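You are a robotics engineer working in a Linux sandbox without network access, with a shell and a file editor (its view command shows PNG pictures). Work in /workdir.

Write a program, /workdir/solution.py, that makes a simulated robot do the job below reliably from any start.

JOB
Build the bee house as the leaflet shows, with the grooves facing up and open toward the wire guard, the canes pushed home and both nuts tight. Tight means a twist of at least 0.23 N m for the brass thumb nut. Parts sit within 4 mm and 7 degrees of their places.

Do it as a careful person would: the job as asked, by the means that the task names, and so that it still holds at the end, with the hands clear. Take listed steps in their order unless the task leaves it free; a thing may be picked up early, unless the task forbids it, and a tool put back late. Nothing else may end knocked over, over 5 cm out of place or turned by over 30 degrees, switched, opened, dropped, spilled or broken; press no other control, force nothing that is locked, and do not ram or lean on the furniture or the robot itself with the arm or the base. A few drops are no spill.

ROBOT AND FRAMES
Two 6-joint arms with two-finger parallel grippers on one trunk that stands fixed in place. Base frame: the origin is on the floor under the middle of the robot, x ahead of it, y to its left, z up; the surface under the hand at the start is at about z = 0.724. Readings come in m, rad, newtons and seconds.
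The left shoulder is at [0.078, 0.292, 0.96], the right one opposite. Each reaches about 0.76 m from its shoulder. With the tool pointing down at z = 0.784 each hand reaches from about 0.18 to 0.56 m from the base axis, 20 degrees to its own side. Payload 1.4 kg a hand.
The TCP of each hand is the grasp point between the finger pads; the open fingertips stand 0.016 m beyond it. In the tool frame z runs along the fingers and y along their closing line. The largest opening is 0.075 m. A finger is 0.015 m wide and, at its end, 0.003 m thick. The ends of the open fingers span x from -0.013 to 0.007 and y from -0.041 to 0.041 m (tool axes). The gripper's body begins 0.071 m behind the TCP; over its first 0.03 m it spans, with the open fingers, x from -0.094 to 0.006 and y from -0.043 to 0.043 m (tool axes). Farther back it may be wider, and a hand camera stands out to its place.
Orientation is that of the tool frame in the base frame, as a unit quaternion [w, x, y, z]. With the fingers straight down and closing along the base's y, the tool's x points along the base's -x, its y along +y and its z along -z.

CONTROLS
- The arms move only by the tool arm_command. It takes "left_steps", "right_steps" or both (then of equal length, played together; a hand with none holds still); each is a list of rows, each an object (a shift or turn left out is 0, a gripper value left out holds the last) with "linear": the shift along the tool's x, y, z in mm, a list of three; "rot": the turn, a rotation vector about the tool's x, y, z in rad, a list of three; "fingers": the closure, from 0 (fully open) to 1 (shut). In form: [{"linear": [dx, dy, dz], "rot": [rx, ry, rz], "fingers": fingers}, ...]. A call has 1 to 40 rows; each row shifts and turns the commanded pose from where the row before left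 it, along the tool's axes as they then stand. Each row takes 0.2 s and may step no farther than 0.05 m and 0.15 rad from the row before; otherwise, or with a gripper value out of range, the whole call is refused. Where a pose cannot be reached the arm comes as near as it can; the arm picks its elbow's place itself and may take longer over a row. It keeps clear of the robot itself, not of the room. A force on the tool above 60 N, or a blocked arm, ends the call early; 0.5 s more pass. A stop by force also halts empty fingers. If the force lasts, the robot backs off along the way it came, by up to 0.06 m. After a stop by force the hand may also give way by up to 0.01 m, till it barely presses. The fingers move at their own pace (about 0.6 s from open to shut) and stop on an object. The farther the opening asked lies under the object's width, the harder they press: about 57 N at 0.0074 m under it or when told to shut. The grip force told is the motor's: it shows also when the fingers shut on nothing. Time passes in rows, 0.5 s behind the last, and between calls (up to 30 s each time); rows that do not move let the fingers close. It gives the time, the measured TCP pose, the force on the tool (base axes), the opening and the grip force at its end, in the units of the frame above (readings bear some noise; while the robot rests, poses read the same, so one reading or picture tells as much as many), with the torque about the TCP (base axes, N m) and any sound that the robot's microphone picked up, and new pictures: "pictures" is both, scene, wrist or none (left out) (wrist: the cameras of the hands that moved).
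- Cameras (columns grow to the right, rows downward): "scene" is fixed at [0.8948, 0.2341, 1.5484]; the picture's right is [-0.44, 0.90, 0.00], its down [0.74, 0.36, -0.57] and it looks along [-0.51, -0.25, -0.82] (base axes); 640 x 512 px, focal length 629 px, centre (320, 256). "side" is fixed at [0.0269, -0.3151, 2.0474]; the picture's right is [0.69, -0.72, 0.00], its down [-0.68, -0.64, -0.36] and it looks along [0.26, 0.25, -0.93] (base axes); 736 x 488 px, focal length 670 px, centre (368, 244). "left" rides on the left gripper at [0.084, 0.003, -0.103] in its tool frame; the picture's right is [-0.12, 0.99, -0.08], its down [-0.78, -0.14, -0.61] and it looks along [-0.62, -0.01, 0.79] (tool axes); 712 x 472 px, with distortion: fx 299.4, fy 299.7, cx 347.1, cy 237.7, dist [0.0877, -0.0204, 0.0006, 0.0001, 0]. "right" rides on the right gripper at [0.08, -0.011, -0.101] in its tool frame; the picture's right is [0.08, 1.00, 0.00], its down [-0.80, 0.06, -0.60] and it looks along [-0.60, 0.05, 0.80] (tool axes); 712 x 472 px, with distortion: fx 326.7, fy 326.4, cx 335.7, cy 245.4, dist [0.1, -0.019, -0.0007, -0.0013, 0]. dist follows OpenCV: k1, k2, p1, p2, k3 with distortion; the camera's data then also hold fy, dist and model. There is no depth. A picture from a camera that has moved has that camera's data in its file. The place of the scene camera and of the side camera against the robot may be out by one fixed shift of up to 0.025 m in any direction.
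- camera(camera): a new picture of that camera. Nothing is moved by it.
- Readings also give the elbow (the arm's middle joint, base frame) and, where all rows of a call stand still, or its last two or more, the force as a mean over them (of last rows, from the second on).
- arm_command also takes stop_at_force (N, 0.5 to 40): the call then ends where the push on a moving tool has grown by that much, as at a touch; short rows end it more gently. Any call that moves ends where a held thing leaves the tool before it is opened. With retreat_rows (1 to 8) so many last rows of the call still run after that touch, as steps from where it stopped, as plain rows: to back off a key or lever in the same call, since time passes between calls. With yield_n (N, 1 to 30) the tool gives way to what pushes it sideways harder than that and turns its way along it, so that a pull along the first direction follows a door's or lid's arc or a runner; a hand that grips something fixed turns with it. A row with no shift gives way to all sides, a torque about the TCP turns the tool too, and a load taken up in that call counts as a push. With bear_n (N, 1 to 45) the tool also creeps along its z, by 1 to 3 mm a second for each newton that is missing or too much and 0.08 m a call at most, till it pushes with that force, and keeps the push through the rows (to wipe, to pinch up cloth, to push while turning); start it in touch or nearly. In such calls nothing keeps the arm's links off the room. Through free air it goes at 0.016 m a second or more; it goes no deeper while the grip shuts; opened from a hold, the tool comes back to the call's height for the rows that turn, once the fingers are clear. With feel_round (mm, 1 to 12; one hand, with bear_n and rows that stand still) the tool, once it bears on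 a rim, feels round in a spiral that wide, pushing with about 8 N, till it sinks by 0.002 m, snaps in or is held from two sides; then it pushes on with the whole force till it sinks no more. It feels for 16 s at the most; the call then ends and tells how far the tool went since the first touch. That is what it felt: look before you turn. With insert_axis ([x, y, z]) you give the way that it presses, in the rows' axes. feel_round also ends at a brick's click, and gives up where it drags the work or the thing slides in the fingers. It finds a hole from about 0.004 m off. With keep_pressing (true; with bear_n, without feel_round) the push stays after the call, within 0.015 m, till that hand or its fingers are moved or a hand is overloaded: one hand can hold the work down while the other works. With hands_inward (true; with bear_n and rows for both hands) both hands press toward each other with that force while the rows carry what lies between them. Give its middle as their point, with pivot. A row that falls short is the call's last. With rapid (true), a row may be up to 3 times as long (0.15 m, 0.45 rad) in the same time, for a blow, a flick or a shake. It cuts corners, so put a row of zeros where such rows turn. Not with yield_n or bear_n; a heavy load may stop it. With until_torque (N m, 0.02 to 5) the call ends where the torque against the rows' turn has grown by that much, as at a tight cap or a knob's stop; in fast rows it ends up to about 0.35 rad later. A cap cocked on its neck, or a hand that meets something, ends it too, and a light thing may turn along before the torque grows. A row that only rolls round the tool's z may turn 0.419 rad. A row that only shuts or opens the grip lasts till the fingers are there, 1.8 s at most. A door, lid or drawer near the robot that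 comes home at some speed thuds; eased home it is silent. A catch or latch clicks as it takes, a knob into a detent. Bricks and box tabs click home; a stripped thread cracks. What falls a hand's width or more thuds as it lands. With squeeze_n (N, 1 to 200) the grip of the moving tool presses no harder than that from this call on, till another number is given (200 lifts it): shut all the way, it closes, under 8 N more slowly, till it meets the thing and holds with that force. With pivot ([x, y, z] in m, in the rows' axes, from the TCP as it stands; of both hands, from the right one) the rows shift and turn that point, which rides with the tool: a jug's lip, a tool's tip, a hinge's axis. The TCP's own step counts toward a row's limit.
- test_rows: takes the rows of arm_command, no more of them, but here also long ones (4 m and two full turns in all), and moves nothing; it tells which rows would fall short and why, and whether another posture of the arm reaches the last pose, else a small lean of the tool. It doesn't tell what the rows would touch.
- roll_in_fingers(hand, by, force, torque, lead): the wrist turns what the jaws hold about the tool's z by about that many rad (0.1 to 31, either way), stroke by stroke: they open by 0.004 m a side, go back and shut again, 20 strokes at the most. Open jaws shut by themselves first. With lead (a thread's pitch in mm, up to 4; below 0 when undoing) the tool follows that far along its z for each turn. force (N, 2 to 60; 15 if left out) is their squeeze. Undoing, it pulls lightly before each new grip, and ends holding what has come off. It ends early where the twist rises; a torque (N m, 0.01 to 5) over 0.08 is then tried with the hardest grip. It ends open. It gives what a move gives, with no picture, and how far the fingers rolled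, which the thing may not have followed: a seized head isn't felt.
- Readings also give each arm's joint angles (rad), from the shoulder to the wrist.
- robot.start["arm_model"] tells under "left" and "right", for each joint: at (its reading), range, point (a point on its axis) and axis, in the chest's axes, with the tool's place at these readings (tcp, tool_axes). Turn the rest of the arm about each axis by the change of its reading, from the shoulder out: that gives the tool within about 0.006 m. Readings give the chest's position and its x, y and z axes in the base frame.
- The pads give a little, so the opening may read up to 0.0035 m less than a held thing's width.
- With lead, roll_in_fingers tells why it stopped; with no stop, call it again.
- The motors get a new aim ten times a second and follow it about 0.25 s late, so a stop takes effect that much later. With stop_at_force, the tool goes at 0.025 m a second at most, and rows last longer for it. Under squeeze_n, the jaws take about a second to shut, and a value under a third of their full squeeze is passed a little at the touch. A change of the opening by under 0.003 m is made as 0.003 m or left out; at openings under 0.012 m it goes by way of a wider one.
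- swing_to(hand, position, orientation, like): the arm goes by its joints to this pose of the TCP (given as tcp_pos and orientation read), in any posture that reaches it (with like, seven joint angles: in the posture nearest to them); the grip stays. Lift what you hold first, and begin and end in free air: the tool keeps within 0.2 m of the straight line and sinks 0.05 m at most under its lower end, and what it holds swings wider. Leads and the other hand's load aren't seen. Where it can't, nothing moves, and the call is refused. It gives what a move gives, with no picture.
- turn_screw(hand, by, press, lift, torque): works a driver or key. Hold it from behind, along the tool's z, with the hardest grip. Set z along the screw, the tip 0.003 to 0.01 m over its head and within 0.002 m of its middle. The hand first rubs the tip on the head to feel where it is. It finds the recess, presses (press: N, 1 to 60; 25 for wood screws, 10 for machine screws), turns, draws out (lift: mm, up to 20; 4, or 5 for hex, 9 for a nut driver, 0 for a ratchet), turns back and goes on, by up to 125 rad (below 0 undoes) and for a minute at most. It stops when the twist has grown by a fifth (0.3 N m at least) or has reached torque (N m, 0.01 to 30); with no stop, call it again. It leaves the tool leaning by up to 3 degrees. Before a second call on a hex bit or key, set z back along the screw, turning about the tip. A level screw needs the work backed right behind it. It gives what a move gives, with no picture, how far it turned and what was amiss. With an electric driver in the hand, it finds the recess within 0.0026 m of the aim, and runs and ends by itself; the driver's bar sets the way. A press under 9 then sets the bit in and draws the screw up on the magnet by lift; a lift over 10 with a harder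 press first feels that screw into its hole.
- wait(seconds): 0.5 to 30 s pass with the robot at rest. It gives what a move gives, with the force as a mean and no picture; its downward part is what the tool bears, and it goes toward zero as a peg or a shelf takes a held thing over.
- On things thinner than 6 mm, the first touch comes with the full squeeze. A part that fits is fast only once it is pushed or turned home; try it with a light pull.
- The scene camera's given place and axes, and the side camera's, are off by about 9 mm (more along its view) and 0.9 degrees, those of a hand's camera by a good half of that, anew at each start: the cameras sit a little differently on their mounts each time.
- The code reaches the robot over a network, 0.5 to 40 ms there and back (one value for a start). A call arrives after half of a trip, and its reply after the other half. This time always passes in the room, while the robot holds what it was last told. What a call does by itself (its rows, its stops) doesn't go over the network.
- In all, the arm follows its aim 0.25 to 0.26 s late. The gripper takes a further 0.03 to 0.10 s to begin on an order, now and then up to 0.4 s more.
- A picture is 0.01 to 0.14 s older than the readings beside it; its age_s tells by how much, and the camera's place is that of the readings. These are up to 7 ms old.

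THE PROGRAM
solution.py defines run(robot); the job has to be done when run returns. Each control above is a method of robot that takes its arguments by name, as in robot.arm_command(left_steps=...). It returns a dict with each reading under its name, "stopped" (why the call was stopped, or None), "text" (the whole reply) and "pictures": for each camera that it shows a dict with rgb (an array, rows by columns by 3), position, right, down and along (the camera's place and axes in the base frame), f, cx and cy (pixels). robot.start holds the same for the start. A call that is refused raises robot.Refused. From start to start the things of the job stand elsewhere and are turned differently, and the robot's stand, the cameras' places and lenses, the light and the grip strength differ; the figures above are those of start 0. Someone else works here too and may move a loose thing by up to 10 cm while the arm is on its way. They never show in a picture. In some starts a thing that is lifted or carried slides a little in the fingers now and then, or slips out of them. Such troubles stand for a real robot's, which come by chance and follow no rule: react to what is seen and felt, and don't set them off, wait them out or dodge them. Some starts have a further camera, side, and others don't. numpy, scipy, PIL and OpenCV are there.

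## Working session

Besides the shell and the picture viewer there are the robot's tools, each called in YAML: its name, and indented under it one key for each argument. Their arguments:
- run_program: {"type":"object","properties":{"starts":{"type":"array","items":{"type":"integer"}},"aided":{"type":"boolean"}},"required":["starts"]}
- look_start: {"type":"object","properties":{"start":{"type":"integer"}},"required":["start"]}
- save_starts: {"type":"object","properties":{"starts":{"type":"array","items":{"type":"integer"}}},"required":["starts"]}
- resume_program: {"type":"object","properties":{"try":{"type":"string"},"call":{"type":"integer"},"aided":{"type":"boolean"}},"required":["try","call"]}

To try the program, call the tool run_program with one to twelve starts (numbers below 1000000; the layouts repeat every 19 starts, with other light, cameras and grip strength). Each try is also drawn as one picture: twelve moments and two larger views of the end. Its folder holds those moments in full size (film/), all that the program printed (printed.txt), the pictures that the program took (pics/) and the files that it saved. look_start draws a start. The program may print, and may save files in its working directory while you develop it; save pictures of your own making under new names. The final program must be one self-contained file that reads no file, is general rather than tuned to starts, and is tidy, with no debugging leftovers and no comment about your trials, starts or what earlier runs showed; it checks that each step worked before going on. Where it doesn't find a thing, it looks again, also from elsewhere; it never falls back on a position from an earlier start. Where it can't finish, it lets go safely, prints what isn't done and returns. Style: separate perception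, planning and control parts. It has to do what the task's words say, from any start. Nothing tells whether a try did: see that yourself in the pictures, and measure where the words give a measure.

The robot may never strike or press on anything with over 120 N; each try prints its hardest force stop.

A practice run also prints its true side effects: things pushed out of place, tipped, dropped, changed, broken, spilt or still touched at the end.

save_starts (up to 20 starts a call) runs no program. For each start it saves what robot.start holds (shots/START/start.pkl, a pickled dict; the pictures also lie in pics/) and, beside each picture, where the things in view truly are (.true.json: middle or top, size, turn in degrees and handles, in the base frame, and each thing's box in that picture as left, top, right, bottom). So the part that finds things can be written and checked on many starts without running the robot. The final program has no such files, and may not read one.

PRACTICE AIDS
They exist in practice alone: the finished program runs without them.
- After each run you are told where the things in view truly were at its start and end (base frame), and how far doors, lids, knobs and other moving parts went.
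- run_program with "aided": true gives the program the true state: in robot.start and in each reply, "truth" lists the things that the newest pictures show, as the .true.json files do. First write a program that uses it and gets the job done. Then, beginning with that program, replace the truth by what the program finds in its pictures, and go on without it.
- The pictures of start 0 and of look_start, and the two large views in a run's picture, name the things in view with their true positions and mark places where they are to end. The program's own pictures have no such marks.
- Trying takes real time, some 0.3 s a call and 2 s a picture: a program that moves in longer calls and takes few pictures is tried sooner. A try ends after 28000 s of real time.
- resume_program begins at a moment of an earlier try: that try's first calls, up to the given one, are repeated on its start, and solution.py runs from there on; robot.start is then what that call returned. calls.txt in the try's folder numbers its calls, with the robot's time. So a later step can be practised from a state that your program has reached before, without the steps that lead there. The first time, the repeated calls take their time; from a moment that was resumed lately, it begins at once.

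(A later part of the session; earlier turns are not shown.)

View /workdir/tmp/a.png

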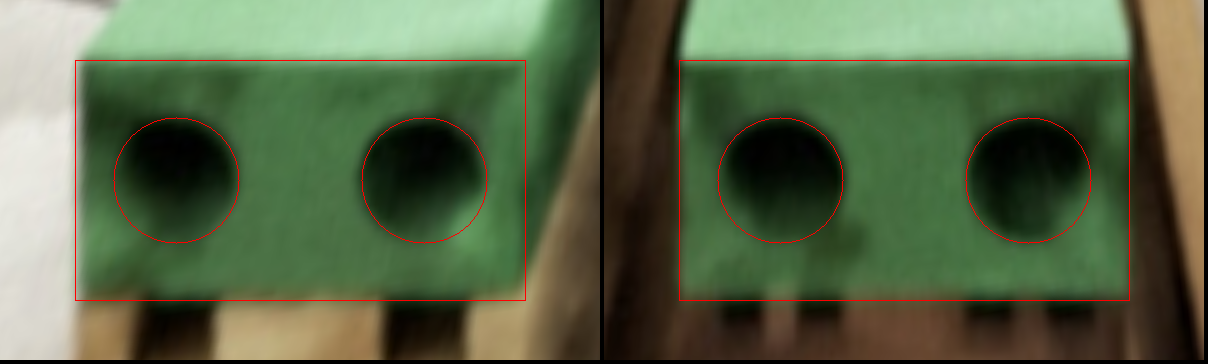

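```bash
cd /workdir; ls; wc -l src/*.py dev/*.py; cat src/10_geometry.py src/20_shapes.py
```

```text
__pycache__
anchor.py
dev
fitkin.py
mk
ov
pics
py
runs
sfm.py
shots
solution.py
src
start0
tmp
tools.py
tr
   213 src/10_geometry.py
   272 src/20_shapes.py
   295 src/30_perception.py
   138 src/35_calibration.py
   179 src/40_room.py
   330 src/50_planning.py
    94 src/60_hand.py
   245 src/70_job.py
    67 dev/base.py
    21 dev/e1.py
    10 dev/e2.py
    14 dev/e3.py
    17 dev/e4.py
    11 dev/e5.py
     4 dev/e6.py
    98 dev/lib.py
    56 dev/rec.py
  2064 total
"""Builds the bee house of the leaflet with two arms and their wrist cameras.

Lengths are in millimetres, poses are 4 x 4 matrices in the base frame, joint
angles are in radians and all other angles in degrees.
"""
import copy
import itertools
from dataclasses import dataclass
from functools import cached_property

import cv2
import numpy as np
from scipy import ndimage
from scipy.spatial import ConvexHull
from scipy.spatial.transform import Rotation


# =============================================================================
# Geometry: poses and the kinematics of the arms
# =============================================================================

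X, Y, Z = np.eye(3)
DOWN = np.diag([-1.0, 1.0, -1.0, 1.0])


def rigid(rotation, position):
    rotation, position = np.asarray(rotation, float), np.asarray(position, float)
    result = np.zeros(np.broadcast_shapes(rotation.shape[:-2], position.shape[:-1]) + (4, 4))
    result[..., :3, :3], result[..., :3, 3], result[..., 3, 3] = rotation, position, 1.0
    return result


def shift(x=0.0, y=0.0, z=0.0):
    return rigid(np.eye(3), np.stack(np.broadcast_arrays(x, y, z), -1))


def spin(axis, radians):
    """Rotation about the x (0), y (1) or z (2) axis."""
    result = np.zeros(np.shape(radians) + (4, 4))
    i, j = (axis + 1) % 3, (axis + 2) % 3
    result[..., axis, axis] = result[..., 3, 3] = 1.0
    result[..., i, i] = result[..., j, j] = np.cos(radians)
    result[..., j, i], result[..., i, j] = np.sin(radians), -np.sin(radians)
    return result


def pose(x=0.0, y=0.0, z=0.0, yaw=0.0, tilt=0.0, lean=0.0):
    """A pose that is turned about z, leans about its x and has its nose tilted up."""
    return shift(x, y, z) @ spin(2, np.radians(yaw)) @ spin(0, np.radians(lean)) @ spin(1, -np.radians(tilt))


def coordinates(frame):
    """The six arguments of pose() that give this pose."""
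    yaw = np.arctan2(-frame[..., 0, 1], frame[..., 1, 1])
    tilt = np.arctan2(frame[..., 2, 0], frame[..., 2, 2])
    lean = np.arcsin(np.clip(frame[..., 2, 1], -1, 1))
    return np.concatenate([frame[..., :3, 3], np.degrees(np.stack([yaw, tilt, lean], -1))], -1)


def inverse(frame):
    back = np.swapaxes(frame[..., :3, :3], -1, -2)
    return rigid(back, -(back @ frame[..., :3, 3:])[..., 0])


def rotate(frame, vectors):
    return np.asarray(vectors, float) @ np.swapaxes(frame[..., :3, :3], -1, -2)


def transform(frame, points):
    points = np.asarray(points, float)
    origin = frame[..., :3, 3] if points.ndim == 1 else frame[..., None, :3, 3]
    return rotate(frame, points) + origin


def twist(step):
    """The pose given by a shift and a rotation vector."""
    return rigid(Rotation.from_rotvec(step[..., 3:]).as_matrix(), step[..., :3])


def untwist(frame):
    return np.concatenate([frame[..., :3, 3], Rotation.from_matrix(frame[..., :3, :3]).as_rotvec()], -1)


def norm(vectors):
    return np.linalg.norm(vectors, axis=-1)


def unit(vectors):
    return vectors / np.maximum(norm(vectors), 1e-9)[..., None]


def dot(a, b):
    return np.sum(a * b, axis=-1)


def wrap(degrees):
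    return (degrees + 180.0) % 360.0 - 180.0


def straight(start, end, step=10.0):
    """Poses along the straight way from one pose to another, both included."""
    move = untwist(inverse(start) @ end)
    count = int(max(norm(move[:3]), 200 * norm(move[3:])) / step) + 2
    return start @ twist(np.outer(np.linspace(0, 1, count), move))


class Placed:
    """Something with a pose; while it is attached to a parent, it moves with it."""

    def __init__(self, frame):
        self.local, self.parent = frame, None

    @property
    def pose(self):
        return self.parent.pose @ self.local if self.parent else self.local

    @pose.setter
    def pose(self, frame):
        self.local = inverse(self.parent.pose) @ frame if self.parent else frame

    def attach(self, parent):
        frame, self.parent = self.pose, parent
        self.pose = twist(untwist(frame))


class Kinematics:
    """One arm: what its joint readings mean, and where its tool truly is for them."""

    LOW = np.array([-2.583, -1.535, 0.035, -1.535, 0.035, -2.059])
    HIGH = np.array([3.019, 2.059, 3.054, 1.535, 3.106, 2.059])
    UPPER_ARM, FOREARM, WRIST, HAND = 264.0, (245.0, 60.0), 74.0, (166.3, -44.0)
    TOOL_AXES = spin(1, np.pi / 2)
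    # The errors, six of each: joint offsets, joint sag per N m, twist of the shoulder, twist of the camera.
    USUAL = np.r_[0, 0.003, -0.007, 0, 0, 0, 0, 0.0007, 0.0013, 0.013, 0.023, 0, 0, 0, 0, 0, -0.013, 0, np.zeros(6)]
    SPREAD = np.r_[0.02, 0.012, 0.012, 0.05, 0.04, 0.05, 1e-6, 0.0005, 0.0005, 0.003, 0.005, 1e-6,
                   4, 4, 4, 0.007, 0.008, 1e-6, 4, 4, 4, 0.006, 0.006, 0.006]

    def __init__(self, side):
        self.sign = 1 if side == "right" else -1
        self.base = np.array([60.0, -300.0 * self.sign, 960.0])
        self.errors = self.USUAL.copy()
        self.bracket = np.eye(4)

    def links(self, joints):
        """The frames of the six joints and of the tool."""
        q, sign = np.moveaxis(joints, -1, 0), self.sign
        steps = [shift(*self.base) @ spin(2, sign * q[0]),
                 shift(20) @ spin(1, q[1]),
                 shift(z=self.UPPER_ARM) @ spin(1, q[2] - np.pi / 2),
                 shift(self.FOREARM[0], 0, self.FOREARM[1]) @ spin(1, q[3]),
                 shift(self.WRIST) @ spin(2, sign * (np.pi / 2 - q[4])),
                 spin(0, sign * q[5]),
                 shift(self.HAND[0], 0, self.HAND[1]) @ self.TOOL_AXES]
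        return list(itertools.accumulate(steps, np.matmul))

    def nominal_tool(self, joints):
        return self.links(joints)[-1]

    def nominal_joints(self, tool):
        """Joint angles for a tool pose, with the elbow up; not a number where it is too far."""
        wrist = transform(tool, [self.HAND[1], 0, -self.HAND[0]]) - self.base
        azimuth = np.arctan2(wrist[..., 1], wrist[..., 0])
        local = spin(2, -azimuth) @ tool
        sweep = np.arcsin(np.clip(local[..., 1, 2], -1, 1))
        pitch = np.arctan2(-local[..., 2, 2], local[..., 0, 2])
        reach = norm(wrist[..., :2]) - 20 - self.WRIST * np.cos(pitch)
        height = wrist[..., 2] + self.WRIST * np.sin(pitch)
        upper, fore = self.UPPER_ARM, np.hypot(*self.FOREARM)
        with np.errstate(invalid="ignore"):
            bend = np.arccos((reach ** 2 + height ** 2 - upper ** 2 - fore ** 2) / (2 * upper * fore))
        shoulder = np.arctan2(reach, height) - np.arctan2(fore * np.sin(bend), upper + fore * np.cos(bend))
        elbow = bend + np.arctan2(self.FOREARM[1], self.FOREARM[0])
        rest = spin(2, -sweep) @ spin(1, -pitch) @ local @ self.TOOL_AXES.T
        roll = np.arctan2(rest[..., 2, 1], rest[..., 1, 1])
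        return np.stack([self.sign * azimuth, shoulder, elbow, pitch - shoulder - elbow + np.pi / 2,
                         np.pi / 2 - self.sign * sweep, self.sign * roll], -1)

    def gravity(self, joints):
        """The torque of the arm's weight at each joint (N m)."""
        links = self.links(joints)
        masses = [(1, 1.47, (0, 0, 132)), (2, 0.98, (122, 0, 30)), (3, 0.47, (37, 0, 0)), (5, 1.0, (50, 0, -3))]
        axes = [(2, self.sign), (1, 1), (1, 1), (1, 1), (2, -self.sign), (0, self.sign)]
        torques = []
        for joint, (axis, sign) in enumerate(axes):
            lever = sum(mass * (transform(links[link], centre) - links[joint][..., :3, 3])
                        for link, mass, centre in masses if link >= joint)
            torques.append(sign * dot(links[joint][..., :3, axis], np.cross(lever, -0.00981 * Z)))
        return np.stack(torques, -1)

    def joint_error(self, joints, errors):
        return errors[..., :6] + errors[..., 6:12] * self.gravity(joints)

    def seat(self, errors):
        return shift(*self.base) @ twist(errors[..., 12:18]) @ shift(*-self.base)

    def tool(self, joints, errors=None):
        errors = self.errors if errors is None else errors
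        return self.seat(errors) @ self.nominal_tool(joints + self.joint_error(joints, errors))

    def mount(self, errors=None):
        """The camera's pose in the tool frame."""
        errors = self.errors if errors is None else errors
        return rigid(np.eye(3), errors[..., 18:21]) @ self.bracket @ twist(errors[..., 18:] * [0, 0, 0, 1, 1, 1])

    def joints(self, tool):
        """The joint readings at which the tool truly has this pose."""
        true = self.nominal_joints(inverse(self.seat(self.errors)) @ tool)
        return true - self.joint_error(true - self.errors[:6], self.errors)

    def margin(self, joints):
        """The least distance of any joint from its limit or of the elbow from straight (rad)."""
        room = np.minimum(joints - self.LOW, self.HIGH - joints).min(-1)
        return np.nan_to_num(np.minimum(room, 0.5 * (joints[..., 2] - 0.45)), nan=-1.0)


# =============================================================================
# Shapes: the parts of the kit and the gripper
# =============================================================================

CORNERS = np.array(list(itertools.product((0, 1), repeat=3)))
FACES = [(0, 1, 3, 2), (4, 6, 7, 5), (0, 4, 5, 1), (2, 3, 7, 6), (0, 2, 6, 4), (1, 5, 7, 3)]


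def corners(low, high):
    return np.where(CORNERS, high, low).astype(float)


def face_planes(solids):
    """The outward planes of solids that are given by their eight corners."""
    faces = solids[..., FACES, :]
    normal = unit(np.cross(faces[..., 2, :] - faces[..., 0, :], faces[..., 3, :] - faces[..., 1, :]))
    middle = faces.mean(-2)
    normal *= np.sign(dot(normal, middle - solids.mean(-2, keepdims=True)))[..., None]
    return np.concatenate([normal, -dot(normal, middle)[..., None]], -1)


class Shape:
    """What a part looks like and where it is solid, in a frame under its middle with x toward its back.

    Each edge sample has a point, a tangent, the normals of the faces that meet there, the direction
    of its darker side, a radius if it is the outline of a round bar, its length and a weight.
    """

    EDGE = np.dtype([(name, float, 3) for name in ("point", "tangent", "face", "other", "dark")]
                    + [(name, float) for name in ("radius", "length", "weight")])

    def __init__(self, name, level, symmetry=1, hue=(0, 0)):
        self.name, self.level, self.symmetry, self.hue = name, level, symmetry, hue
        self.edges = np.zeros(0, self.EDGE)
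        self.boxes = np.zeros((0, 2, 3))
        self.solids = np.zeros((0, 8, 3))

    def add(self, points, **fields):
        edges = np.zeros(len(points), self.EDGE)
        edges["point"] = points
        for name, value in fields.items():
            edges[name] = value
        self.edges = np.concatenate([self.edges, edges])

    def line(self, start, end, face=0.0, other=0.0, dark=0.0, radius=0.0, weight=1.0):
        start, end = np.array(start, float), np.array(end, float)
        length = norm(end - start)
        count = int(np.ceil(length / 3.7))
        points = start + np.outer((np.arange(count) + 0.5) / count, end - start)
        self.add(points, tangent=unit(end - start), face=face, other=other, dark=dark, radius=radius,
                 length=length / count, weight=weight)

    def ring(self, centre, radius, face, hole=True, weight=1.0):
        angles = np.linspace(0, 2 * np.pi, 16, endpoint=False)
        across = np.roll(face, 1)
        outward = np.outer(np.cos(angles), across) + np.outer(np.sin(angles), np.cross(face, across))
        self.add(centre + radius * outward, tangent=np.cross(face, outward), face=face,
                 other=0.0 if hole else outward, dark=-outward * hole, length=radius * np.pi / 8, weight=weight)

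    def pit(self, x0, x1, y0, y1, z, open_front=False):
        self.line((x0, y0, z), (x1, y0, z), Z, dark=Y)
        self.line((x0, y1, z), (x1, y1, z), Z, dark=-Y)
        self.line((x1, y0, z), (x1, y1, z), Z, dark=-X)
        if not open_front:
            self.line((x0, y0, z), (x0, y1, z), Z, dark=X)

    def bulk(self, low, high, round_axes=0.0):
        middle, half = np.add(low, high) / 2, np.subtract(high, low) / 2 * (1 - 0.3 * np.asarray(round_axes))
        self.boxes = np.concatenate([self.boxes, [[low, high]]])
        self.solids = np.concatenate([self.solids, [corners(middle - half, middle + half)]])

    def box(self, low, high, foot=0.4):
        self.bulk(low, high)
        points = corners(low, high)
        for i, j in itertools.combinations(range(8), 2):
            shared = np.flatnonzero(CORNERS[i] == CORNERS[j])
            weight = foot if CORNERS[j, 2] == 0 else 1.0
            if len(shared) == 2 and weight:
                face, other = (np.eye(3)[axis] * (2 * CORNERS[i, axis] - 1) for axis in shared)
                self.line(points[i], points[j], face, other, weight=weight)

    def bar(self, start, end, radius, weight=1.0):
        across = 1 - np.abs(unit(np.subtract(end, start)))
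        self.bulk(start - radius * across, end + radius * across, across)
        for side in (-1, 1):
            self.line(start, end, radius=side * radius, weight=weight)

    @cached_property
    def bounds(self):
        return np.array([self.boxes[:, 0].min(0), self.boxes[:, 1].max(0)])

    @cached_property
    def planes(self):
        return face_planes(self.solids)

    @cached_property
    def half_turn(self):
        """The move that turns the shape round within its own outline."""
        return pose(self.bounds[:, 0].sum(), yaw=180)


DECK, DOWEL_TOP, ROD_TOP, ROD_X, ROD_Y = 26.0, 96.0, 126.0, 25.0, 34.5
SIDE_SLOT, FRONT_SLOT, BACK_SLOT = 69.0, -64.0, 58.0
SLOT_DEPTH, STACK_TOP, BORE_Y, BORE_Z, BORE_DEPTH = 18.0, 98.0, 12.4, 12.0, 95.0


def floor_shape():
    shape = Shape("floor", DECK)
    shape.box((-78, -83, 0), (71, 83, DECK))
    for y in (-SIDE_SLOT, 0, SIDE_SLOT):
        shape.pit(-50.3, 50.3, y - 4.3, y + 4.3, DECK)
    for x in (FRONT_SLOT, BACK_SLOT):
        shape.pit(x - 4.3, x + 4.3, -73.3, 73.3, DECK)
    for y in (-ROD_Y, ROD_Y):
        shape.bar((-ROD_X, y, DECK), (-ROD_X, y, DOWEL_TOP - 2), 2.95)
        shape.bar((ROD_X, y, DECK), (ROD_X, y, ROD_TOP - 24), 2.5)
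        shape.bar((ROD_X, y, ROD_TOP - 24), (ROD_X, y, ROD_TOP), 2.9)
    return shape


def layer_shape(name, height, grooves=(), hue=(0, 0)):
    shape = Shape(name, height, hue=hue)
    shape.box((-49.9, -22.45, 0), (49.9, 22.45, height))
    for x in (-ROD_X, ROD_X):
        shape.ring((x, 0, height), 3.4, Z, weight=2.0)
    for (inner, outer, end), side in itertools.product(grooves, (-1, 1)):
        shape.pit(-49.9, end, *sorted((side * inner, side * outer)), height, open_front=True)
    if grooves:
        point = shape.edges["point"]
        gaps = [(np.abs(point[:, 1]) > inner - 1) & (np.abs(point[:, 1]) < outer + 1) for inner, outer, _ in grooves]
        shape.edges = shape.edges[~(np.any(gaps, 0) & (point[:, 0] < -49.8) & (point[:, 2] == height))]
    return shape


def block_ends_shape():
    """The places on both ends of a block where its bores may be."""
    shape = Shape("block ends", 0.0)
    for end, y in itertools.product((-1, 1), (-BORE_Y, BORE_Y)):
        shape.ring((51 * end, y, BORE_Z), 6.3, end * X)
    return shape


def wall_shape(name, half_length, wired=False):
    shape = Shape(name, 90.0, symmetry=2)
    shape.box((-half_length, -3.85, 0.2), (half_length, 3.85, 89.8), foot=1.0)
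    if wired:
        for side in (-1, 1):
            shape.line((-63, 4 * side, 81), (63, 4 * side, 81), side * Y)
            for x in (-64, 64):
                shape.line((x, 4 * side, 20), (x, 4 * side, 80), side * Y)
    return shape


def cane_shape():
    shape = Shape("cane", 0.0, symmetry=2, hue=(-1.0, 0.9))
    shape.bar((-49, 0, 0), (49, 0, 0), 6.0)
    for end in (-1, 1):
        shape.ring((end * 49.5, 0, 0), 5.9, end * X, hole=False, weight=0.7)
        shape.ring((end * 50, 0, 0), 4.0, end * X)
    return shape


def roof_shape():
    shape = Shape("roof", 12.0, hue=(0.8, -0.3))
    shape.box((-81.9, -82, 0), (70.1, 82, 12))
    shape.box((-81.4, -8.6, 12), (69.4, 8.6, 26.2))
    for y in (-ROD_Y, ROD_Y):
        shape.ring((ROD_X, y, 12), 3.4, Z, weight=4.0)
    return shape


def nut_shape():
    shape = Shape("nut", 26.2, symmetry=0, hue=(0, 0.5))
    shape.bar((0, 0, 0), (0, 0, 15.8), 8.0)
    shape.bar((0, 0, 15.8), (0, 0, 26.2), 11.8)
    shape.ring((0, 0, 26.2), 11.7, Z, hole=False)
    shape.ring((0, 0, 26.2), 2.95, Z, weight=2.0)
    shape.ring((0, 0, 15.8), 11.8, -Z, hole=False, weight=0.6)
    shape.ring((0, 0, 0), 8.0, -Z, hole=False, weight=0.4)
    return shape


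def plate_shape(name, half_length, half_width, height):
    shape = Shape(name, height, symmetry=2)
    shape.box((-half_length, -half_width, 0), (half_length, half_width, height))
    return shape


RACK_SLOTS, RACK_BOTTOM, CANE_HEIGHT = (-56.0, -28.0, 0.0, 28.0, 56.0), 5.7, 12.0


def loaded_rack_shape():
    shape = plate_shape("loaded wall rack", 82, 68, 20)
    shape.level = RACK_BOTTOM + 90
    for y, half_length in zip(RACK_SLOTS, (49.5, 72.7, 49.5, 72.7, 49.5)):
        shape.box((-half_length, y - 3.85, 20), (half_length, y + 3.85, shape.level))
    return shape


def stand_shape():
    """A leaflet stand from behind, with its frame in the left end of its foot."""
    shape = Shape("leaflet stand", 3.0)
    shape.line((-95, 84, 3), (-95, -80, 3), Z, dark=-X)
    shape.line((-95, 84, 3), (85, 84, 3), Z, dark=Y)
    shape.line((-80, 1, 3), (60, 1, 3), Z, weight=0.5)
    shape.bulk((-95, -337, 0), (95, 84, 3))
    board = corners((91, -337, 0), (97, 84, 310)) - 180 * np.outer(CORNERS[:, 2], X)
    gussets = corners((-85, -255, 0), (93, 3, 215)) + np.outer(CORNERS[:, 2] * (52 - 175 * CORNERS[:, 0]), X)
    shape.solids = np.concatenate([shape.solids, [board, gussets]])
    return shape


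FLOOR, ROOF, CANE, NUT, STAND = floor_shape(), roof_shape(), cane_shape(), nut_shape(), stand_shape()
PALE_TRAY = layer_shape("pale tray", 16.0, [(8.15, 16.9, 40.1)])
DARK_TRAY = layer_shape("dark tray", 16.0, [(6.15, 10.85, 40.6), (14.15, 18.85, 40.6)])
BLOCK, BLOCK_ENDS = layer_shape("cane block", 24.0, hue=(-1.0, 0)), block_ends_shape()
SHORT_WALL, LONG_WALL = wall_shape("short wall", 49.6), wall_shape("long wall", 72.7)
GUARD = wall_shape("wire guard", 72.7, wired=True)
WALLS = SHORT_WALL, LONG_WALL, GUARD
WALL_RACK, LOADED_RACK = plate_shape("wall rack", 82, 68, 20), loaded_rack_shape()
CANE_RACK = plate_shape("cane rack", 30, 70, 5.5)


def gripper_solids(width):
    """The fingers and the body of the gripper in the tool frame."""
    sections = [(16, -8, 5.5, 3.5), (-13, -31, 7, 8.5), (-43, -66, 7, 21.5), (-57, -93, 7, 26.5), (-72, -94, 7, 26.5)]
    rims = np.array([[(x, thickness * side, z) for x in (far, near) for side in (0, 1)]
                     for z, far, near, thickness in sections])
    finger = np.stack([rims[1:], rims[:-1]], 2).reshape(-1, 8, 3) + width / 2 * Y
    return np.concatenate([finger, finger * [1, -1, 1], [corners((-94, -44, -100), (7, 44, -70))]])


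NO_SOLIDS = np.zeros((0, 8, 3))
WRIST_SOLIDS = np.array([corners((6, -30, -150), (102, 30, -97)), corners((-76, -30, -200), (6, 30, -100))])
LINK_SOLIDS = {2: corners((0, -32, -5), (245, 32, 92)), 3: corners((-35, -46, -35), (105, 46, 50))}
CHEST_SOLID = corners((-100, -425, 797), (160, 425, 855))


class Part(Placed):
    """A thing in the room, with its pose as last seen."""

    def __init__(self, shape, frame):
        super().__init__(frame)
        self.shape = shape
        self.direction_proof = 0.0

    @property
    def solids(self):
        return transform(self.pose, self.shape.solids)

    @property
    def planes(self):
        return self.shape.planes @ inverse(self.pose)

    @property
    def middle(self):
        return transform(self.pose, self.shape.bounds.mean(0))

    def covers(self, points, margin=0.0):
        """Which points lie within the part's outline, seen along its z."""
        local, (low, high) = transform(inverse(self.pose), points)[..., :2], self.shape.bounds[:, :2]
        return ((local > low - margin) & (local < high + margin)).all(-1)

    def overlaps(self, others):
        spots = transform(self.pose, np.outer([-0.6, 0, 0.6], X * self.shape.bounds[1, 0]))
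        return any(other.covers(spots, 5).any() for other in others)


def solids_of(things, *left_out):
    return np.concatenate([NO_SOLIDS] + [thing.solids for thing in things if thing not in left_out])
```

```bash
cd /workdir; cat src/30_perception.py src/35_calibration.py
```

```text
# =============================================================================
# Perception: pictures, edge fitting and searching
# =============================================================================

def camera_pose(picture):
    axes = np.column_stack([picture["right"], picture["down"], picture["along"]])
    return rigid(Rotation.from_matrix(axes).as_matrix(), 1000 * np.asarray(picture["position"]))


def sample(image, pixels):
    pixels = pixels.astype(np.float32)
    flat = pixels.reshape(len(pixels), -1, 2)
    return cv2.remap(image, flat, None, cv2.INTER_LINEAR).reshape(pixels.shape[:-1] + image.shape[2:])


def blocked(planes, eye, points, margin):
    """Which points lie behind one of the solids with these face planes, grown by the margin."""
    if not len(points):
        return np.zeros(0, bool)
    hull = np.r_[[eye], corners(points.min(0), points.max(0))]
    planes = planes[(planes[..., :3] @ hull.T + planes[..., 3:] < margin).any(2).all(1)]
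    start = (planes[..., :3] @ eye + planes[..., 3] - margin)[..., None]
    end = planes[..., :3] @ points.T + planes[..., 3:] - margin
    with np.errstate(divide="ignore", invalid="ignore"):
        crossing = start / (start - end)
    enter = np.where(start > 0, np.where(end < 0, crossing, 2.0), 0.0).max(1)
    leave = np.where((start <= 0) & (end > 0), crossing, 1.0).min(1)
    return (enter < leave).any(0)


def edge_field(colours):
    """Edge direction (as a doubled angle) and brightness slope, both levelling off at strong edges, and hue."""
    scale = 1 / (cv2.blur(colours[..., 0], (3, 3)) + 40)[..., None]
    dx, dy = (cv2.Sobel(colours, -1, *order, scale=0.125) * scale for order in ((0, 1), (1, 0)))
    xx, xy, yy = (np.einsum("ijk,ijk->ij", a, b) for a, b in ((dx, dx), (dx, dy), (dy, dy)))
    energy = xx + yy + 0.045 ** 2
    return np.dstack([(xx - yy) / energy, 2 * xy / energy, dx[..., 0] / energy ** 0.5, dy[..., 0] / energy ** 0.5,
                      colours[..., 1:] * scale])


class View(Placed):
    """A picture of a wrist camera, with the pose of the camera and the gripper in front of it."""

    def __init__(self, picture, arm, joints, width, other_arm=NO_SOLIDS):
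        super().__init__(arm.tool(joints) @ arm.mount())
        self.rgb, self.arm, self.joints = np.asarray(picture["rgb"], np.uint8), arm, joints
        self.gripper, self.other_arm = face_planes(gripper_solids(width)), face_planes(other_arm)
        self.focal = picture["f"]
        self.matrix = np.array([[self.focal, 0, picture["cx"]], [0, picture.get("fy", self.focal), picture["cy"]],
                                [0, 0, 1.0]])
        self.distortion = np.array(picture.get("dist", np.zeros(5)), float)
        self.bracket = inverse(arm.nominal_tool(joints)) @ camera_pose(picture)

    @property
    def eye(self):
        return self.pose[:3, 3]

    @property
    def robot(self):
        """The face planes of those parts of the robot that may be in the picture."""
        return np.concatenate([self.gripper @ self.arm.mount() @ inverse(self.pose), self.other_arm])

    def project(self, points):
        """Pixels of points; those that the camera cannot see land outside the picture."""
        local = transform(inverse(self.pose), points)
        depth = np.maximum(local[..., 2], 1.0)
        x, y = local[..., 0] / depth, local[..., 1] / depth
        k1, k2, p1, p2, k3 = self.distortion
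        square = x * x + y * y
        bounded = np.minimum(square, 2.5)
        radial = 1 + bounded * (k1 + bounded * (k2 + bounded * k3))
        bent = np.stack([x * radial + 2 * p1 * x * y + p2 * (square + 2 * x * x),
                         y * radial + 2 * p2 * x * y + p1 * (square + 2 * y * y)], -1)
        pixels = bent * np.diag(self.matrix)[:2] + self.matrix[:2, 2]
        return np.where(((local[..., 2] > 20) & (square < 2.5))[..., None], pixels, -100.0)

    def inside(self, pixels, border=3):
        return ((pixels > border) & (pixels < np.array(self.rgb.shape[1::-1]) - 1 - border)).all(-1)

    def shows(self, points, hiders):
        hidden = blocked(np.concatenate([self.robot, hiders]), self.eye, points, 0.7)
        return self.inside(self.project(points)) & ~hidden

    def rays(self, pixels):
        """Directions of pixels in the camera's frame, with a depth of one."""
        flat = cv2.undistortPointsIter(np.reshape(pixels, (-1, 1, 2)).astype(float), self.matrix, self.distortion,
                                       None, None, (cv2.TERM_CRITERIA_COUNT, 12, 0))
        return np.column_stack([flat[:, 0], np.ones(len(flat))])

    @cached_property
    def colours(self):
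        """Brightness and two colour differences, lightly smoothed."""
        mix = np.float32([[0.3, 0.5, 0.2], [0.9, -0.9, 0], [0.45, 0.45, -0.9]])
        return cv2.GaussianBlur(self.rgb.astype(np.float32) @ mix.T, (0, 0), 0.6)

    @cached_property
    def field(self):
        return cv2.GaussianBlur(edge_field(self.colours)[..., :4], (0, 0), 1.2)

    @cached_property
    def clear(self):
        """Mask of the pixels that the gripper leaves free."""
        mask = np.ones(self.rgb.shape[:2], np.uint8)
        rows, columns = np.mgrid[:mask.shape[0]:4, :mask.shape[1]:4]
        far = transform(self.pose, 1000 * self.rays(np.stack([columns, rows], -1)))
        free = ~blocked(self.robot, self.eye, far, 2.0)
        return cv2.resize(free.reshape(rows.shape).astype(np.uint8), mask.shape[::-1], interpolation=cv2.INTER_NEAREST)


def visible_edges(part, view, hiders):
    """The edge samples of a part that a view shows, moved into the base frame."""
    edges = part.shape.edges.copy()
    edges["point"] = transform(part.pose, edges["point"])
    for name in ("tangent", "face", "other", "dark"):
        edges[name] = rotate(part.pose, edges[name])
    sight = unit(view.eye - edges["point"])
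    edges["point"] += edges["radius"][:, None] * unit(np.cross(edges["tangent"], sight))
    facing = np.maximum(dot(edges["face"], sight), dot(edges["other"], sight))
    shown = (facing > np.where(edges["dark"].any(1), 0.17, 0.02)) | (edges["radius"] != 0)
    shown &= (np.abs(dot(edges["tangent"], sight)) < 0.985) & view.inside(view.project(edges["point"]))
    edges = edges[shown]
    for planes, margin in ((part.planes, -0.2), (view.robot, 0.7), (hiders, 0.7)):
        edges = edges[~blocked(planes, view.eye, edges["point"], margin)]
    return edges


def match_edges(edges, view, reach):
    """For each edge sample the picture's best edge within reach (px): its pixel, offset, trust and share."""
    pixels = view.project(edges["point"])
    along = (view.project(edges["point"] + 0.1 * edges["tangent"]) - pixels) * 10
    share = edges["weight"] * np.minimum(1.0, norm(along) * edges["length"] / 3)
    along = unit(along)
    across = along[:, ::-1] * [1, -1]
    polarity = np.sign(dot(view.project(edges["point"] + 0.1 * edges["dark"]) - pixels, across))
    offsets = np.arange(-reach - 1.5, reach + 1.6, 0.5)
    grid = pixels[:, None, None] + offsets[:, None, None] * across[:, None, None] \
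        + np.array([-1.0, 0, 1])[:, None] * along[:, None, None]
    patch = sample(view.colours, grid)
    profile = patch.mean(2)
    slope = (profile[:, 3:] - profile[:, :-3]) / 1.5
    drift = norm(patch[:, :, 2] - patch[:, :, 0]) / 2
    strength = norm(slope) * (slope[..., 0] * polarity[:, None] <= 0)
    offsets = (offsets[3:] + offsets[:-3])[1:-1] / 2
    before, peak, after = strength[:, :-2], strength[:, 1:-1], strength[:, 2:]
    contrast = np.maximum(peak - drift[:, 2:-3], 0) / (profile[:, 2:-3, 0] + 40)
    trust = (peak >= before) * (peak > after) * contrast ** 2 / (contrast ** 2 + 0.025 ** 2)
    best = np.arange(len(edges)), np.argmax(trust * contrast ** 0.3 * np.exp(-(offsets / reach) ** 2), 1)
    bend = np.minimum(before[best] - 2 * peak[best] + after[best], -1e-6)
    offset = offsets[best[1]] + np.clip(0.25 * (before[best] - after[best]) / bend, -0.25, 0.25)
    return pixels + offset[:, None] * across, offset, trust[best], share


def seek(item, parts, views, others, spreads):
    """Moves a part or a view to where the parts' edges agree best with the pictures, by a narrowing random search."""
    chance, scale = np.random.default_rng(0), np.r_[spreads[:3], np.radians(spreads[3:])]
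    samples = []
    for view in views:
        edges = np.concatenate([visible_edges(part, view, face_planes(solids_of(others, part))) for part in parts])
        share = np.cumsum(edges["weight"] * edges["length"] / norm(edges["point"] - view.eye) ** 2)
        if len(edges) > 5:
            samples.append((view, edges[np.searchsorted(share, (np.arange(160) + 0.5) / 160 * share[-1])]))
    best = np.zeros((1, 6))
    for count, width in ((900, 1.0), (25, 0.25), (15, 0.1)):
        steps = np.r_[best, (best + width * chance.normal(size=(count, *best.shape)) * (scale > 0)).reshape(-1, 6)]
        moves = item.pose @ twist(steps * scale * (-1 if item in views else 1)) @ inverse(item.pose)
        score = -0.004 * dot(steps, steps)
        for view, edges in samples:
            start = view.project(edges["point"])
            u, v = unit(view.project(edges["point"] + 0.1 * edges["tangent"]) - start).T
            dark = np.sign(dot(view.project(edges["point"] + 0.1 * edges["dark"]) - start, np.c_[-v, u]))
            plain = 1 - 0.6 * np.abs(dark)
            pattern = np.c_[plain * (u * u - v * v), -2 * plain * u * v, -0.8 * dark * u, 0.8 * dark * v]
            score += dot(sample(view.field, view.project(transform(moves, edges["point"]))), pattern).mean(1)
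        best = steps[np.argsort(-score)[:16]]
    item.local = item.local @ twist(best[0] * scale)


class Fit:
    """Moves parts, and cameras too, until the parts' edges lie on the edges in the pictures.

    `spreads` tells for each part or view that may move how far off it may be (mm and degrees, in
    its own frame); `others` are the parts that may hide them.
    """

    def __init__(self, parts, views, others, spreads, reaches=(4, 3, 2, 1, 0.5, 0.5)):
        self.parts, self.views, self.others = parts, views, others
        self.free = list(spreads)
        self.priors = [item.local for item in self.free]
        self.stiffness = np.concatenate([np.r_[s[:3], np.radians(s[3:])] for s in spreads.values()]) ** -2.0
        for reach in reaches:
            self.improve(reach)

    def block(self, item):
        index = self.free.index(item)
        return slice(6 * index, 6 * index + 6)

    def improve(self, reach):
        table = [np.zeros((0, len(self.stiffness) + 3))]
        self.seen = dict.fromkeys(self.parts, 0.0)
        self.found = dict.fromkeys(self.parts, 0.0)
        for part in self.parts:
            hiders = face_planes(solids_of(self.others, part))
            for view in self.views:
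                edges = visible_edges(part, view, hiders)
                if not len(edges):
                    continue
                sight = edges["point"] - view.eye
                span = np.clip(np.ceil(2 * reach * view.focal / np.median(norm(sight))) / 2, 1.5, 16)
                pixels, offset, trust, share = match_edges(edges, view, span)
                normal = unit(np.cross(rotate(view.pose, view.rays(pixels)), edges["tangent"]))
                normal *= (view.focal / dot(sight, view.pose[:3, 2]))[:, None]
                row = np.zeros((len(edges), len(self.stiffness)))
                for item, sign in ((part, 1), (part.parent, 1), (view, -1)):
                    if item in self.free:
                        back = inverse(item.pose)
                        local, lever = rotate(back, normal), transform(back, edges["point"])
                        row[:, self.block(item)] += sign * np.c_[local, np.cross(lever, local)]
                table.append(np.column_stack([row, dot(normal, sight), trust * share, np.full(len(row), span)]))
                self.seen[part] += share.sum()
                self.found[part] += np.sum(share * trust * np.exp(-(offset / 1.2) ** 4))
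        table = np.concatenate(table)
        rows, (errors, weights, spans) = table[:, :-3], table[:, -3:].T
        moved = np.concatenate([untwist(inverse(prior) @ item.local) for prior, item in zip(self.priors, self.free)])
        step = np.zeros(len(moved))
        for scale in np.outer([1.0, 0.6, 0.4, 0.35], spans):
            weighted = rows.T * (weights / (1 + ((errors + rows @ step) / scale) ** 2) ** 2 / np.maximum(scale, 0.8) ** 2)
            self.covariance = np.linalg.inv(weighted @ rows + np.diag(self.stiffness))
            step = -self.covariance @ (weighted @ errors + self.stiffness * moved)
        for item in self.free:
            item.local = item.local @ twist(step[self.block(item)])

    def quality(self, part):
        """The share of the part's visible edges that the pictures confirm."""
        return self.found[part] / (self.seen[part] + 5.0)


class EdgeMap:
    """The edges and colours of some views, drawn onto one level plane; shapes are searched for in it."""

    CELL, RIM = 1.5, 85

    def __init__(self, views, height, low, high):
        self.origin = np.asarray(low, float)
        self.size = np.ceil((np.asarray(high) - low) / self.CELL).astype(int)
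        xs, ys = (np.float32(start + self.CELL * np.arange(-self.RIM, count + self.RIM))
                  for start, count in zip(self.origin, self.size))
        plane = np.array([[0, self.CELL, xs[0]], [self.CELL, 0, ys[0]], [0, 0, height], [0, 0, 1]])
        total = np.zeros((len(xs), len(ys), 6), np.float32)
        weight = np.full(total.shape[:2], 0.1, np.float32)
        for view in views:
            pixels, _ = cv2.initUndistortRectifyMap(view.matrix, view.distortion, np.eye(3),
                                                    np.linalg.inv(inverse(view.pose)[:3] @ plane),
                                                    weight.shape[::-1], cv2.CV_32FC2)
            (x, y, z), (a, b, c) = view.eye.tolist(), view.pose[:3, 2].tolist()
            square = (xs[:, None] - x) ** 2 + (ys - y) ** 2 + float(height - z) ** 2
            depth = a * (xs[:, None] - x) + b * (ys - y) + c * float(height - z)
            usable = (3.5 * depth * np.abs(depth) > square) * sample(view.clear, pixels)
            share = np.clip(float(view.focal * (z - height)) / square, 0, 0.8) ** 2 * cv2.erode(usable, np.ones((5, 5)))
            total += share[..., None] * edge_field(sample(view.colours, pixels))
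            weight += share
        field = total / weight[..., None]
        angles = np.radians(np.arange(24, dtype=np.float32) * 15)
        plain = [field[..., 0] * np.cos(2 * a) + field[..., 1] * np.sin(2 * a) for a in angles[:12]]
        signed = [0.4 * plain[i % 12] - 0.8 * (field[..., 2] * np.cos(a) + field[..., 3] * np.sin(a))
                  for i, a in enumerate(angles)]
        self.layers = [np.round(60 * layer).astype(np.int16) for layer in plain + signed]
        self.hues = field[..., 4:] - cv2.blur(field[..., 4:], (150, 150))

    def search(self, shape):
        """The places (x, y, yaw, score) of a shape whose level lies in this plane, the likeliest first."""
        edges = shape.edges
        edges = edges[(np.abs(edges["point"][:, 2] - shape.level) < 1) & (np.abs(edges["tangent"][:, 2]) < 0.1)]
        share = np.cumsum(edges["weight"] * edges["length"])
        edges = edges[np.searchsorted(share, (np.arange(140) + 0.5) / 140 * share[-1])]
        signed = edges["dark"].any(1)
        across = np.where(signed[:, None], edges["dark"], np.cross(edges["tangent"], Z))
        facing = np.degrees(np.arctan2(across[:, 1], across[:, 0]))
        points = np.concatenate([edges["point"] + edges["radius"][:, None] * across, 0.92 * edges["point"][::3]])
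        tint = np.round(60 * np.clip(8 * self.hues @ np.float32(shape.hue), -1, 1)).astype(np.int16)
        yaws = np.arange(0, 360 / shape.symmetry, 170 / norm(points[:, :2]).max()) if shape.symmetry else [0.0]
        best, best_yaw = np.zeros(self.size, np.int16), np.zeros(self.size, np.float32)
        for yaw in yaws:
            cells = np.round(rotate(pose(yaw=yaw), points)[:, :2] / self.CELL).astype(int) + self.RIM
            sector = np.round((facing + yaw) / 15).astype(int)
            layers = [self.layers[index] for index in np.where(signed, 12 + sector % 24, sector % 12)]
            score = np.zeros(self.size, np.int16)
            for (i, j), layer in itertools.zip_longest(cells, layers, fillvalue=tint):
                score += layer[i:i + self.size[0], j:j + self.size[1]]
            best_yaw[score > best] = yaw
            np.maximum(best, score, out=best)
        peaks = np.argwhere((best == ndimage.maximum_filter(best, 9)) & (best > 1700))
        peaks = peaks[np.argsort(-best[tuple(peaks.T)])]
        return [(*(self.origin + self.CELL * peak), best_yaw[tuple(peak)], best[tuple(peak)] / 8400) for peak in peaks]


# =============================================================================
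# Perception: calibration of both arms from the room's texture
# =============================================================================

def feature_tracks(views):
    """Points seen in three or more views, each as a list of (view number, ray)."""
    sift = cv2.SIFT_create(nfeatures=1800, contrastThreshold=0.012, enable_precise_upscale=True)
    features = []
    for view in views:
        grey = cv2.cvtColor(view.rgb, cv2.COLOR_RGB2GRAY)
        keys, codes = sift.detectAndCompute(grey, cv2.erode(view.clear * (grey > 25), np.ones((7, 7))))
        features.append((view.rays([key.pt for key in keys]), np.sqrt(codes / codes.sum(1, keepdims=True))))
    groups = {}
    for i, j in itertools.combinations(range(len(views)), 2):
        (rays_i, codes_i), (rays_j, codes_j) = features[i], features[j]
        likeness = codes_i @ codes_j.T
        partner, rival = likeness.argmax(1), likeness.argmax(0)
        second, first = np.partition(likeness, -2, axis=1)[:, -2:].T
        own = np.flatnonzero((1 - first < 0.6 * (1 - second)) & (rival[partner] == np.arange(len(partner))))
        plane = unit(np.cross(views[i].eye - views[j].eye, rotate(views[i].pose, rays_i[own])))
        own = own[np.abs(dot(plane, unit(rotate(views[j].pose, rays_j[partner[own]])))) < 0.25]
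        if len(own) < 15:
            continue
        _, agree = cv2.findEssentialMat(rays_i[own, :2], rays_j[partner[own], :2], np.eye(3), cv2.USAC_MAGSAC,
                                        0.999, 0.003)
        if agree is None or agree.sum() < 13:
            continue
        for a in own[agree[:, 0] > 0]:
            ends = (i, a), (j, partner[a])
            group = frozenset().union(*(groups.get(end, {end}) for end in ends))
            groups.update(dict.fromkeys(group, group))
    return [[(i, features[i][0][a]) for i, a in sorted(group)] for group in dict.fromkeys(groups.values())
            if 3 <= len(group) == len({i for i, _ in group})]


def triangulate(eyes, rays):
    across = np.eye(3) - rays[:, :, None] * rays[:, None, :]
    return np.linalg.solve(across.sum(0) + 1e-9 * np.eye(3), np.einsum("nij,nj->i", across, eyes))


class Calibration:
    """Bundle adjustment over the arms' errors, each camera pose, the table's height and the room's points."""

    JITTER = np.r_[0.7, 0.7, 0.7, 0.002, 0.002, 0.002]

    def __init__(self, views):
        self.views = views
        self.arms = list(dict.fromkeys(view.arm for view in views))
        for arm in self.arms:
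            brackets = np.array([view.bracket for view in views if view.arm is arm])
            arm.bracket = rigid(Rotation.from_matrix(brackets[:, :3, :3]).mean().as_matrix(), brackets[:, :3, 3].mean(0))
        self.spread = np.concatenate([arm.SPREAD for arm in self.arms] + [self.JITTER] * len(views) + [[30.0]])
        self.usual = np.concatenate([arm.USUAL for arm in self.arms] + [np.zeros(6 * len(views)), [720.0]])
        self.state = self.usual.copy()
        self.gather_points()
        for scale in (20, 12, 8, 5, 3, 2, 1.5, 1, 1, 0.7):
            self.improve(scale)
        self.publish()

    def level(self, feet):
        """Levels the room by points of the table top, each given with the views that fixed its place."""
        for point, views in feet:
            local = np.array([transform(inverse(view.pose), point) for view in views])
            self.rays = np.r_[self.rays, local[:, :2] / local[:, 2:]]
            self.view_of = np.r_[self.view_of, [self.views.index(view) for view in views]]
            self.point_of = np.r_[self.point_of, [len(self.points)] * len(views)]
            self.points, self.on_table = np.r_[self.points, [point]], np.r_[self.on_table, True]
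        self.state[-1] = np.median(self.points[self.on_table, 2])
        for scale in (3, 1.5, 1, 0.7, 0.7):
            self.improve(scale)
        self.publish()
        return self.points[self.on_table]

    def publish(self):
        for arm, errors in zip(self.arms, self.arm_errors(self.state)):
            arm.errors = errors
        for view, frame in zip(self.views, self.cameras(self.state)):
            view.pose = frame
        self.table = self.state[-1]

    def arm_errors(self, state):
        return np.split(state[..., :len(self.arms) * len(Kinematics.USUAL)], len(self.arms), -1)

    def cameras(self, state):
        errors = dict(zip(self.arms, self.arm_errors(state)))
        jitters = np.split(state[..., -1 - 6 * len(self.views):-1], len(self.views), -1)
        return np.array([view.arm.tool(view.joints, errors[view.arm]) @ view.arm.mount(errors[view.arm]) @ twist(jitter)
                         for view, jitter in zip(self.views, jitters)])

    def gather_points(self):
        points, sightings = [], []
        for track in feature_tracks(self.views):
            eyes = np.array([self.views[i].eye for i, _ in track])
            rays = unit(np.array([rotate(self.views[i].pose, ray) for i, ray in track]))
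            point = triangulate(eyes, rays)
            if dot(unit(point - eyes), rays).min() > 0.99 and 60 < norm(point - eyes).min() < 2500:
                sightings += [(i, len(points), *ray[:2]) for i, ray in track]
                points.append(point)
        sightings = np.array(sightings)
        self.points, self.rays = np.array(points), sightings[:, 2:]
        self.view_of, self.point_of = sightings[:, :2].T.astype(int)
        self.on_table = np.zeros(len(points), bool)

    def improve(self, scale):
        cameras, count = self.cameras(self.state), len(self.points)
        nudged = self.cameras(self.state + np.diag(self.spread) * 1e-3)
        slopes = np.array([untwist(inverse(camera) @ near).T * 1e3 for camera, near in zip(cameras, nudged)])
        back = inverse(cameras)[self.view_of]
        local = np.einsum("nij,nj->ni", back[:, :3, :3], self.points[self.point_of]) + back[:, :3, 3]
        depth = np.maximum(local[:, 2], 20)[:, None]
        error = 320 * (local[:, :2] / depth - self.rays)
        self.misfit = norm(error)
        root = 1 / (0.5 * np.hypot(1, self.misfit / scale))[:, None]
        by_local = np.dstack([np.eye(2) + 0 * error[..., None], -local[:, :2] / depth]) * (320 * root / depth)[..., None]
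        by_point = by_local @ back[:, :3, :3]
        by_camera = np.dstack([-by_local, np.cross(by_local, local[:, None])])
        own = np.zeros((len(cameras), 6, 7))
        np.add.at(own, self.view_of, by_camera.mT @ np.dstack([by_camera, error * root]))
        point = np.tile(np.c_[np.eye(3) / 200 ** 2, np.zeros(3)], (count, 1, 1))
        np.add.at(point, self.point_of, by_point.mT @ np.dstack([by_point, error * root]))
        link = np.zeros((count, 3, len(cameras), 6))
        link[self.point_of, :, self.view_of] = by_point.mT @ by_camera
        link = link.reshape(count, 3, -1) @ slopes.reshape(-1, len(self.state))
        normal = np.sum(slopes.mT @ own[..., :6] @ slopes, 0) + np.eye(len(self.state))
        gradient = np.sum(slopes.mT @ own[..., 6:], 0)[:, 0] + (self.state - self.usual) / self.spread
        rise = self.points[:, 2] - self.state[-1]
        weight = 6 * self.on_table / (1 + (rise / (2 * scale)) ** 2)
        point[:, 2, 2:] += np.c_[weight, weight * rise]
        link[:, 2, -1] -= weight * self.spread[-1]
        normal[-1, -1] += weight.sum() * self.spread[-1] ** 2
        gradient[-1] -= weight @ rise * self.spread[-1]
        solved = np.linalg.solve(point[..., :3], np.dstack([link, point[..., 3]]))
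        reduced = link.reshape(3 * count, -1).T @ solved.reshape(3 * count, -1)
        step = -np.linalg.solve(normal - reduced[:, :-1], gradient - reduced[:, -1])
        self.state = self.state + step * self.spread
        self.points = self.points - solved @ np.r_[step, 1.0]
```

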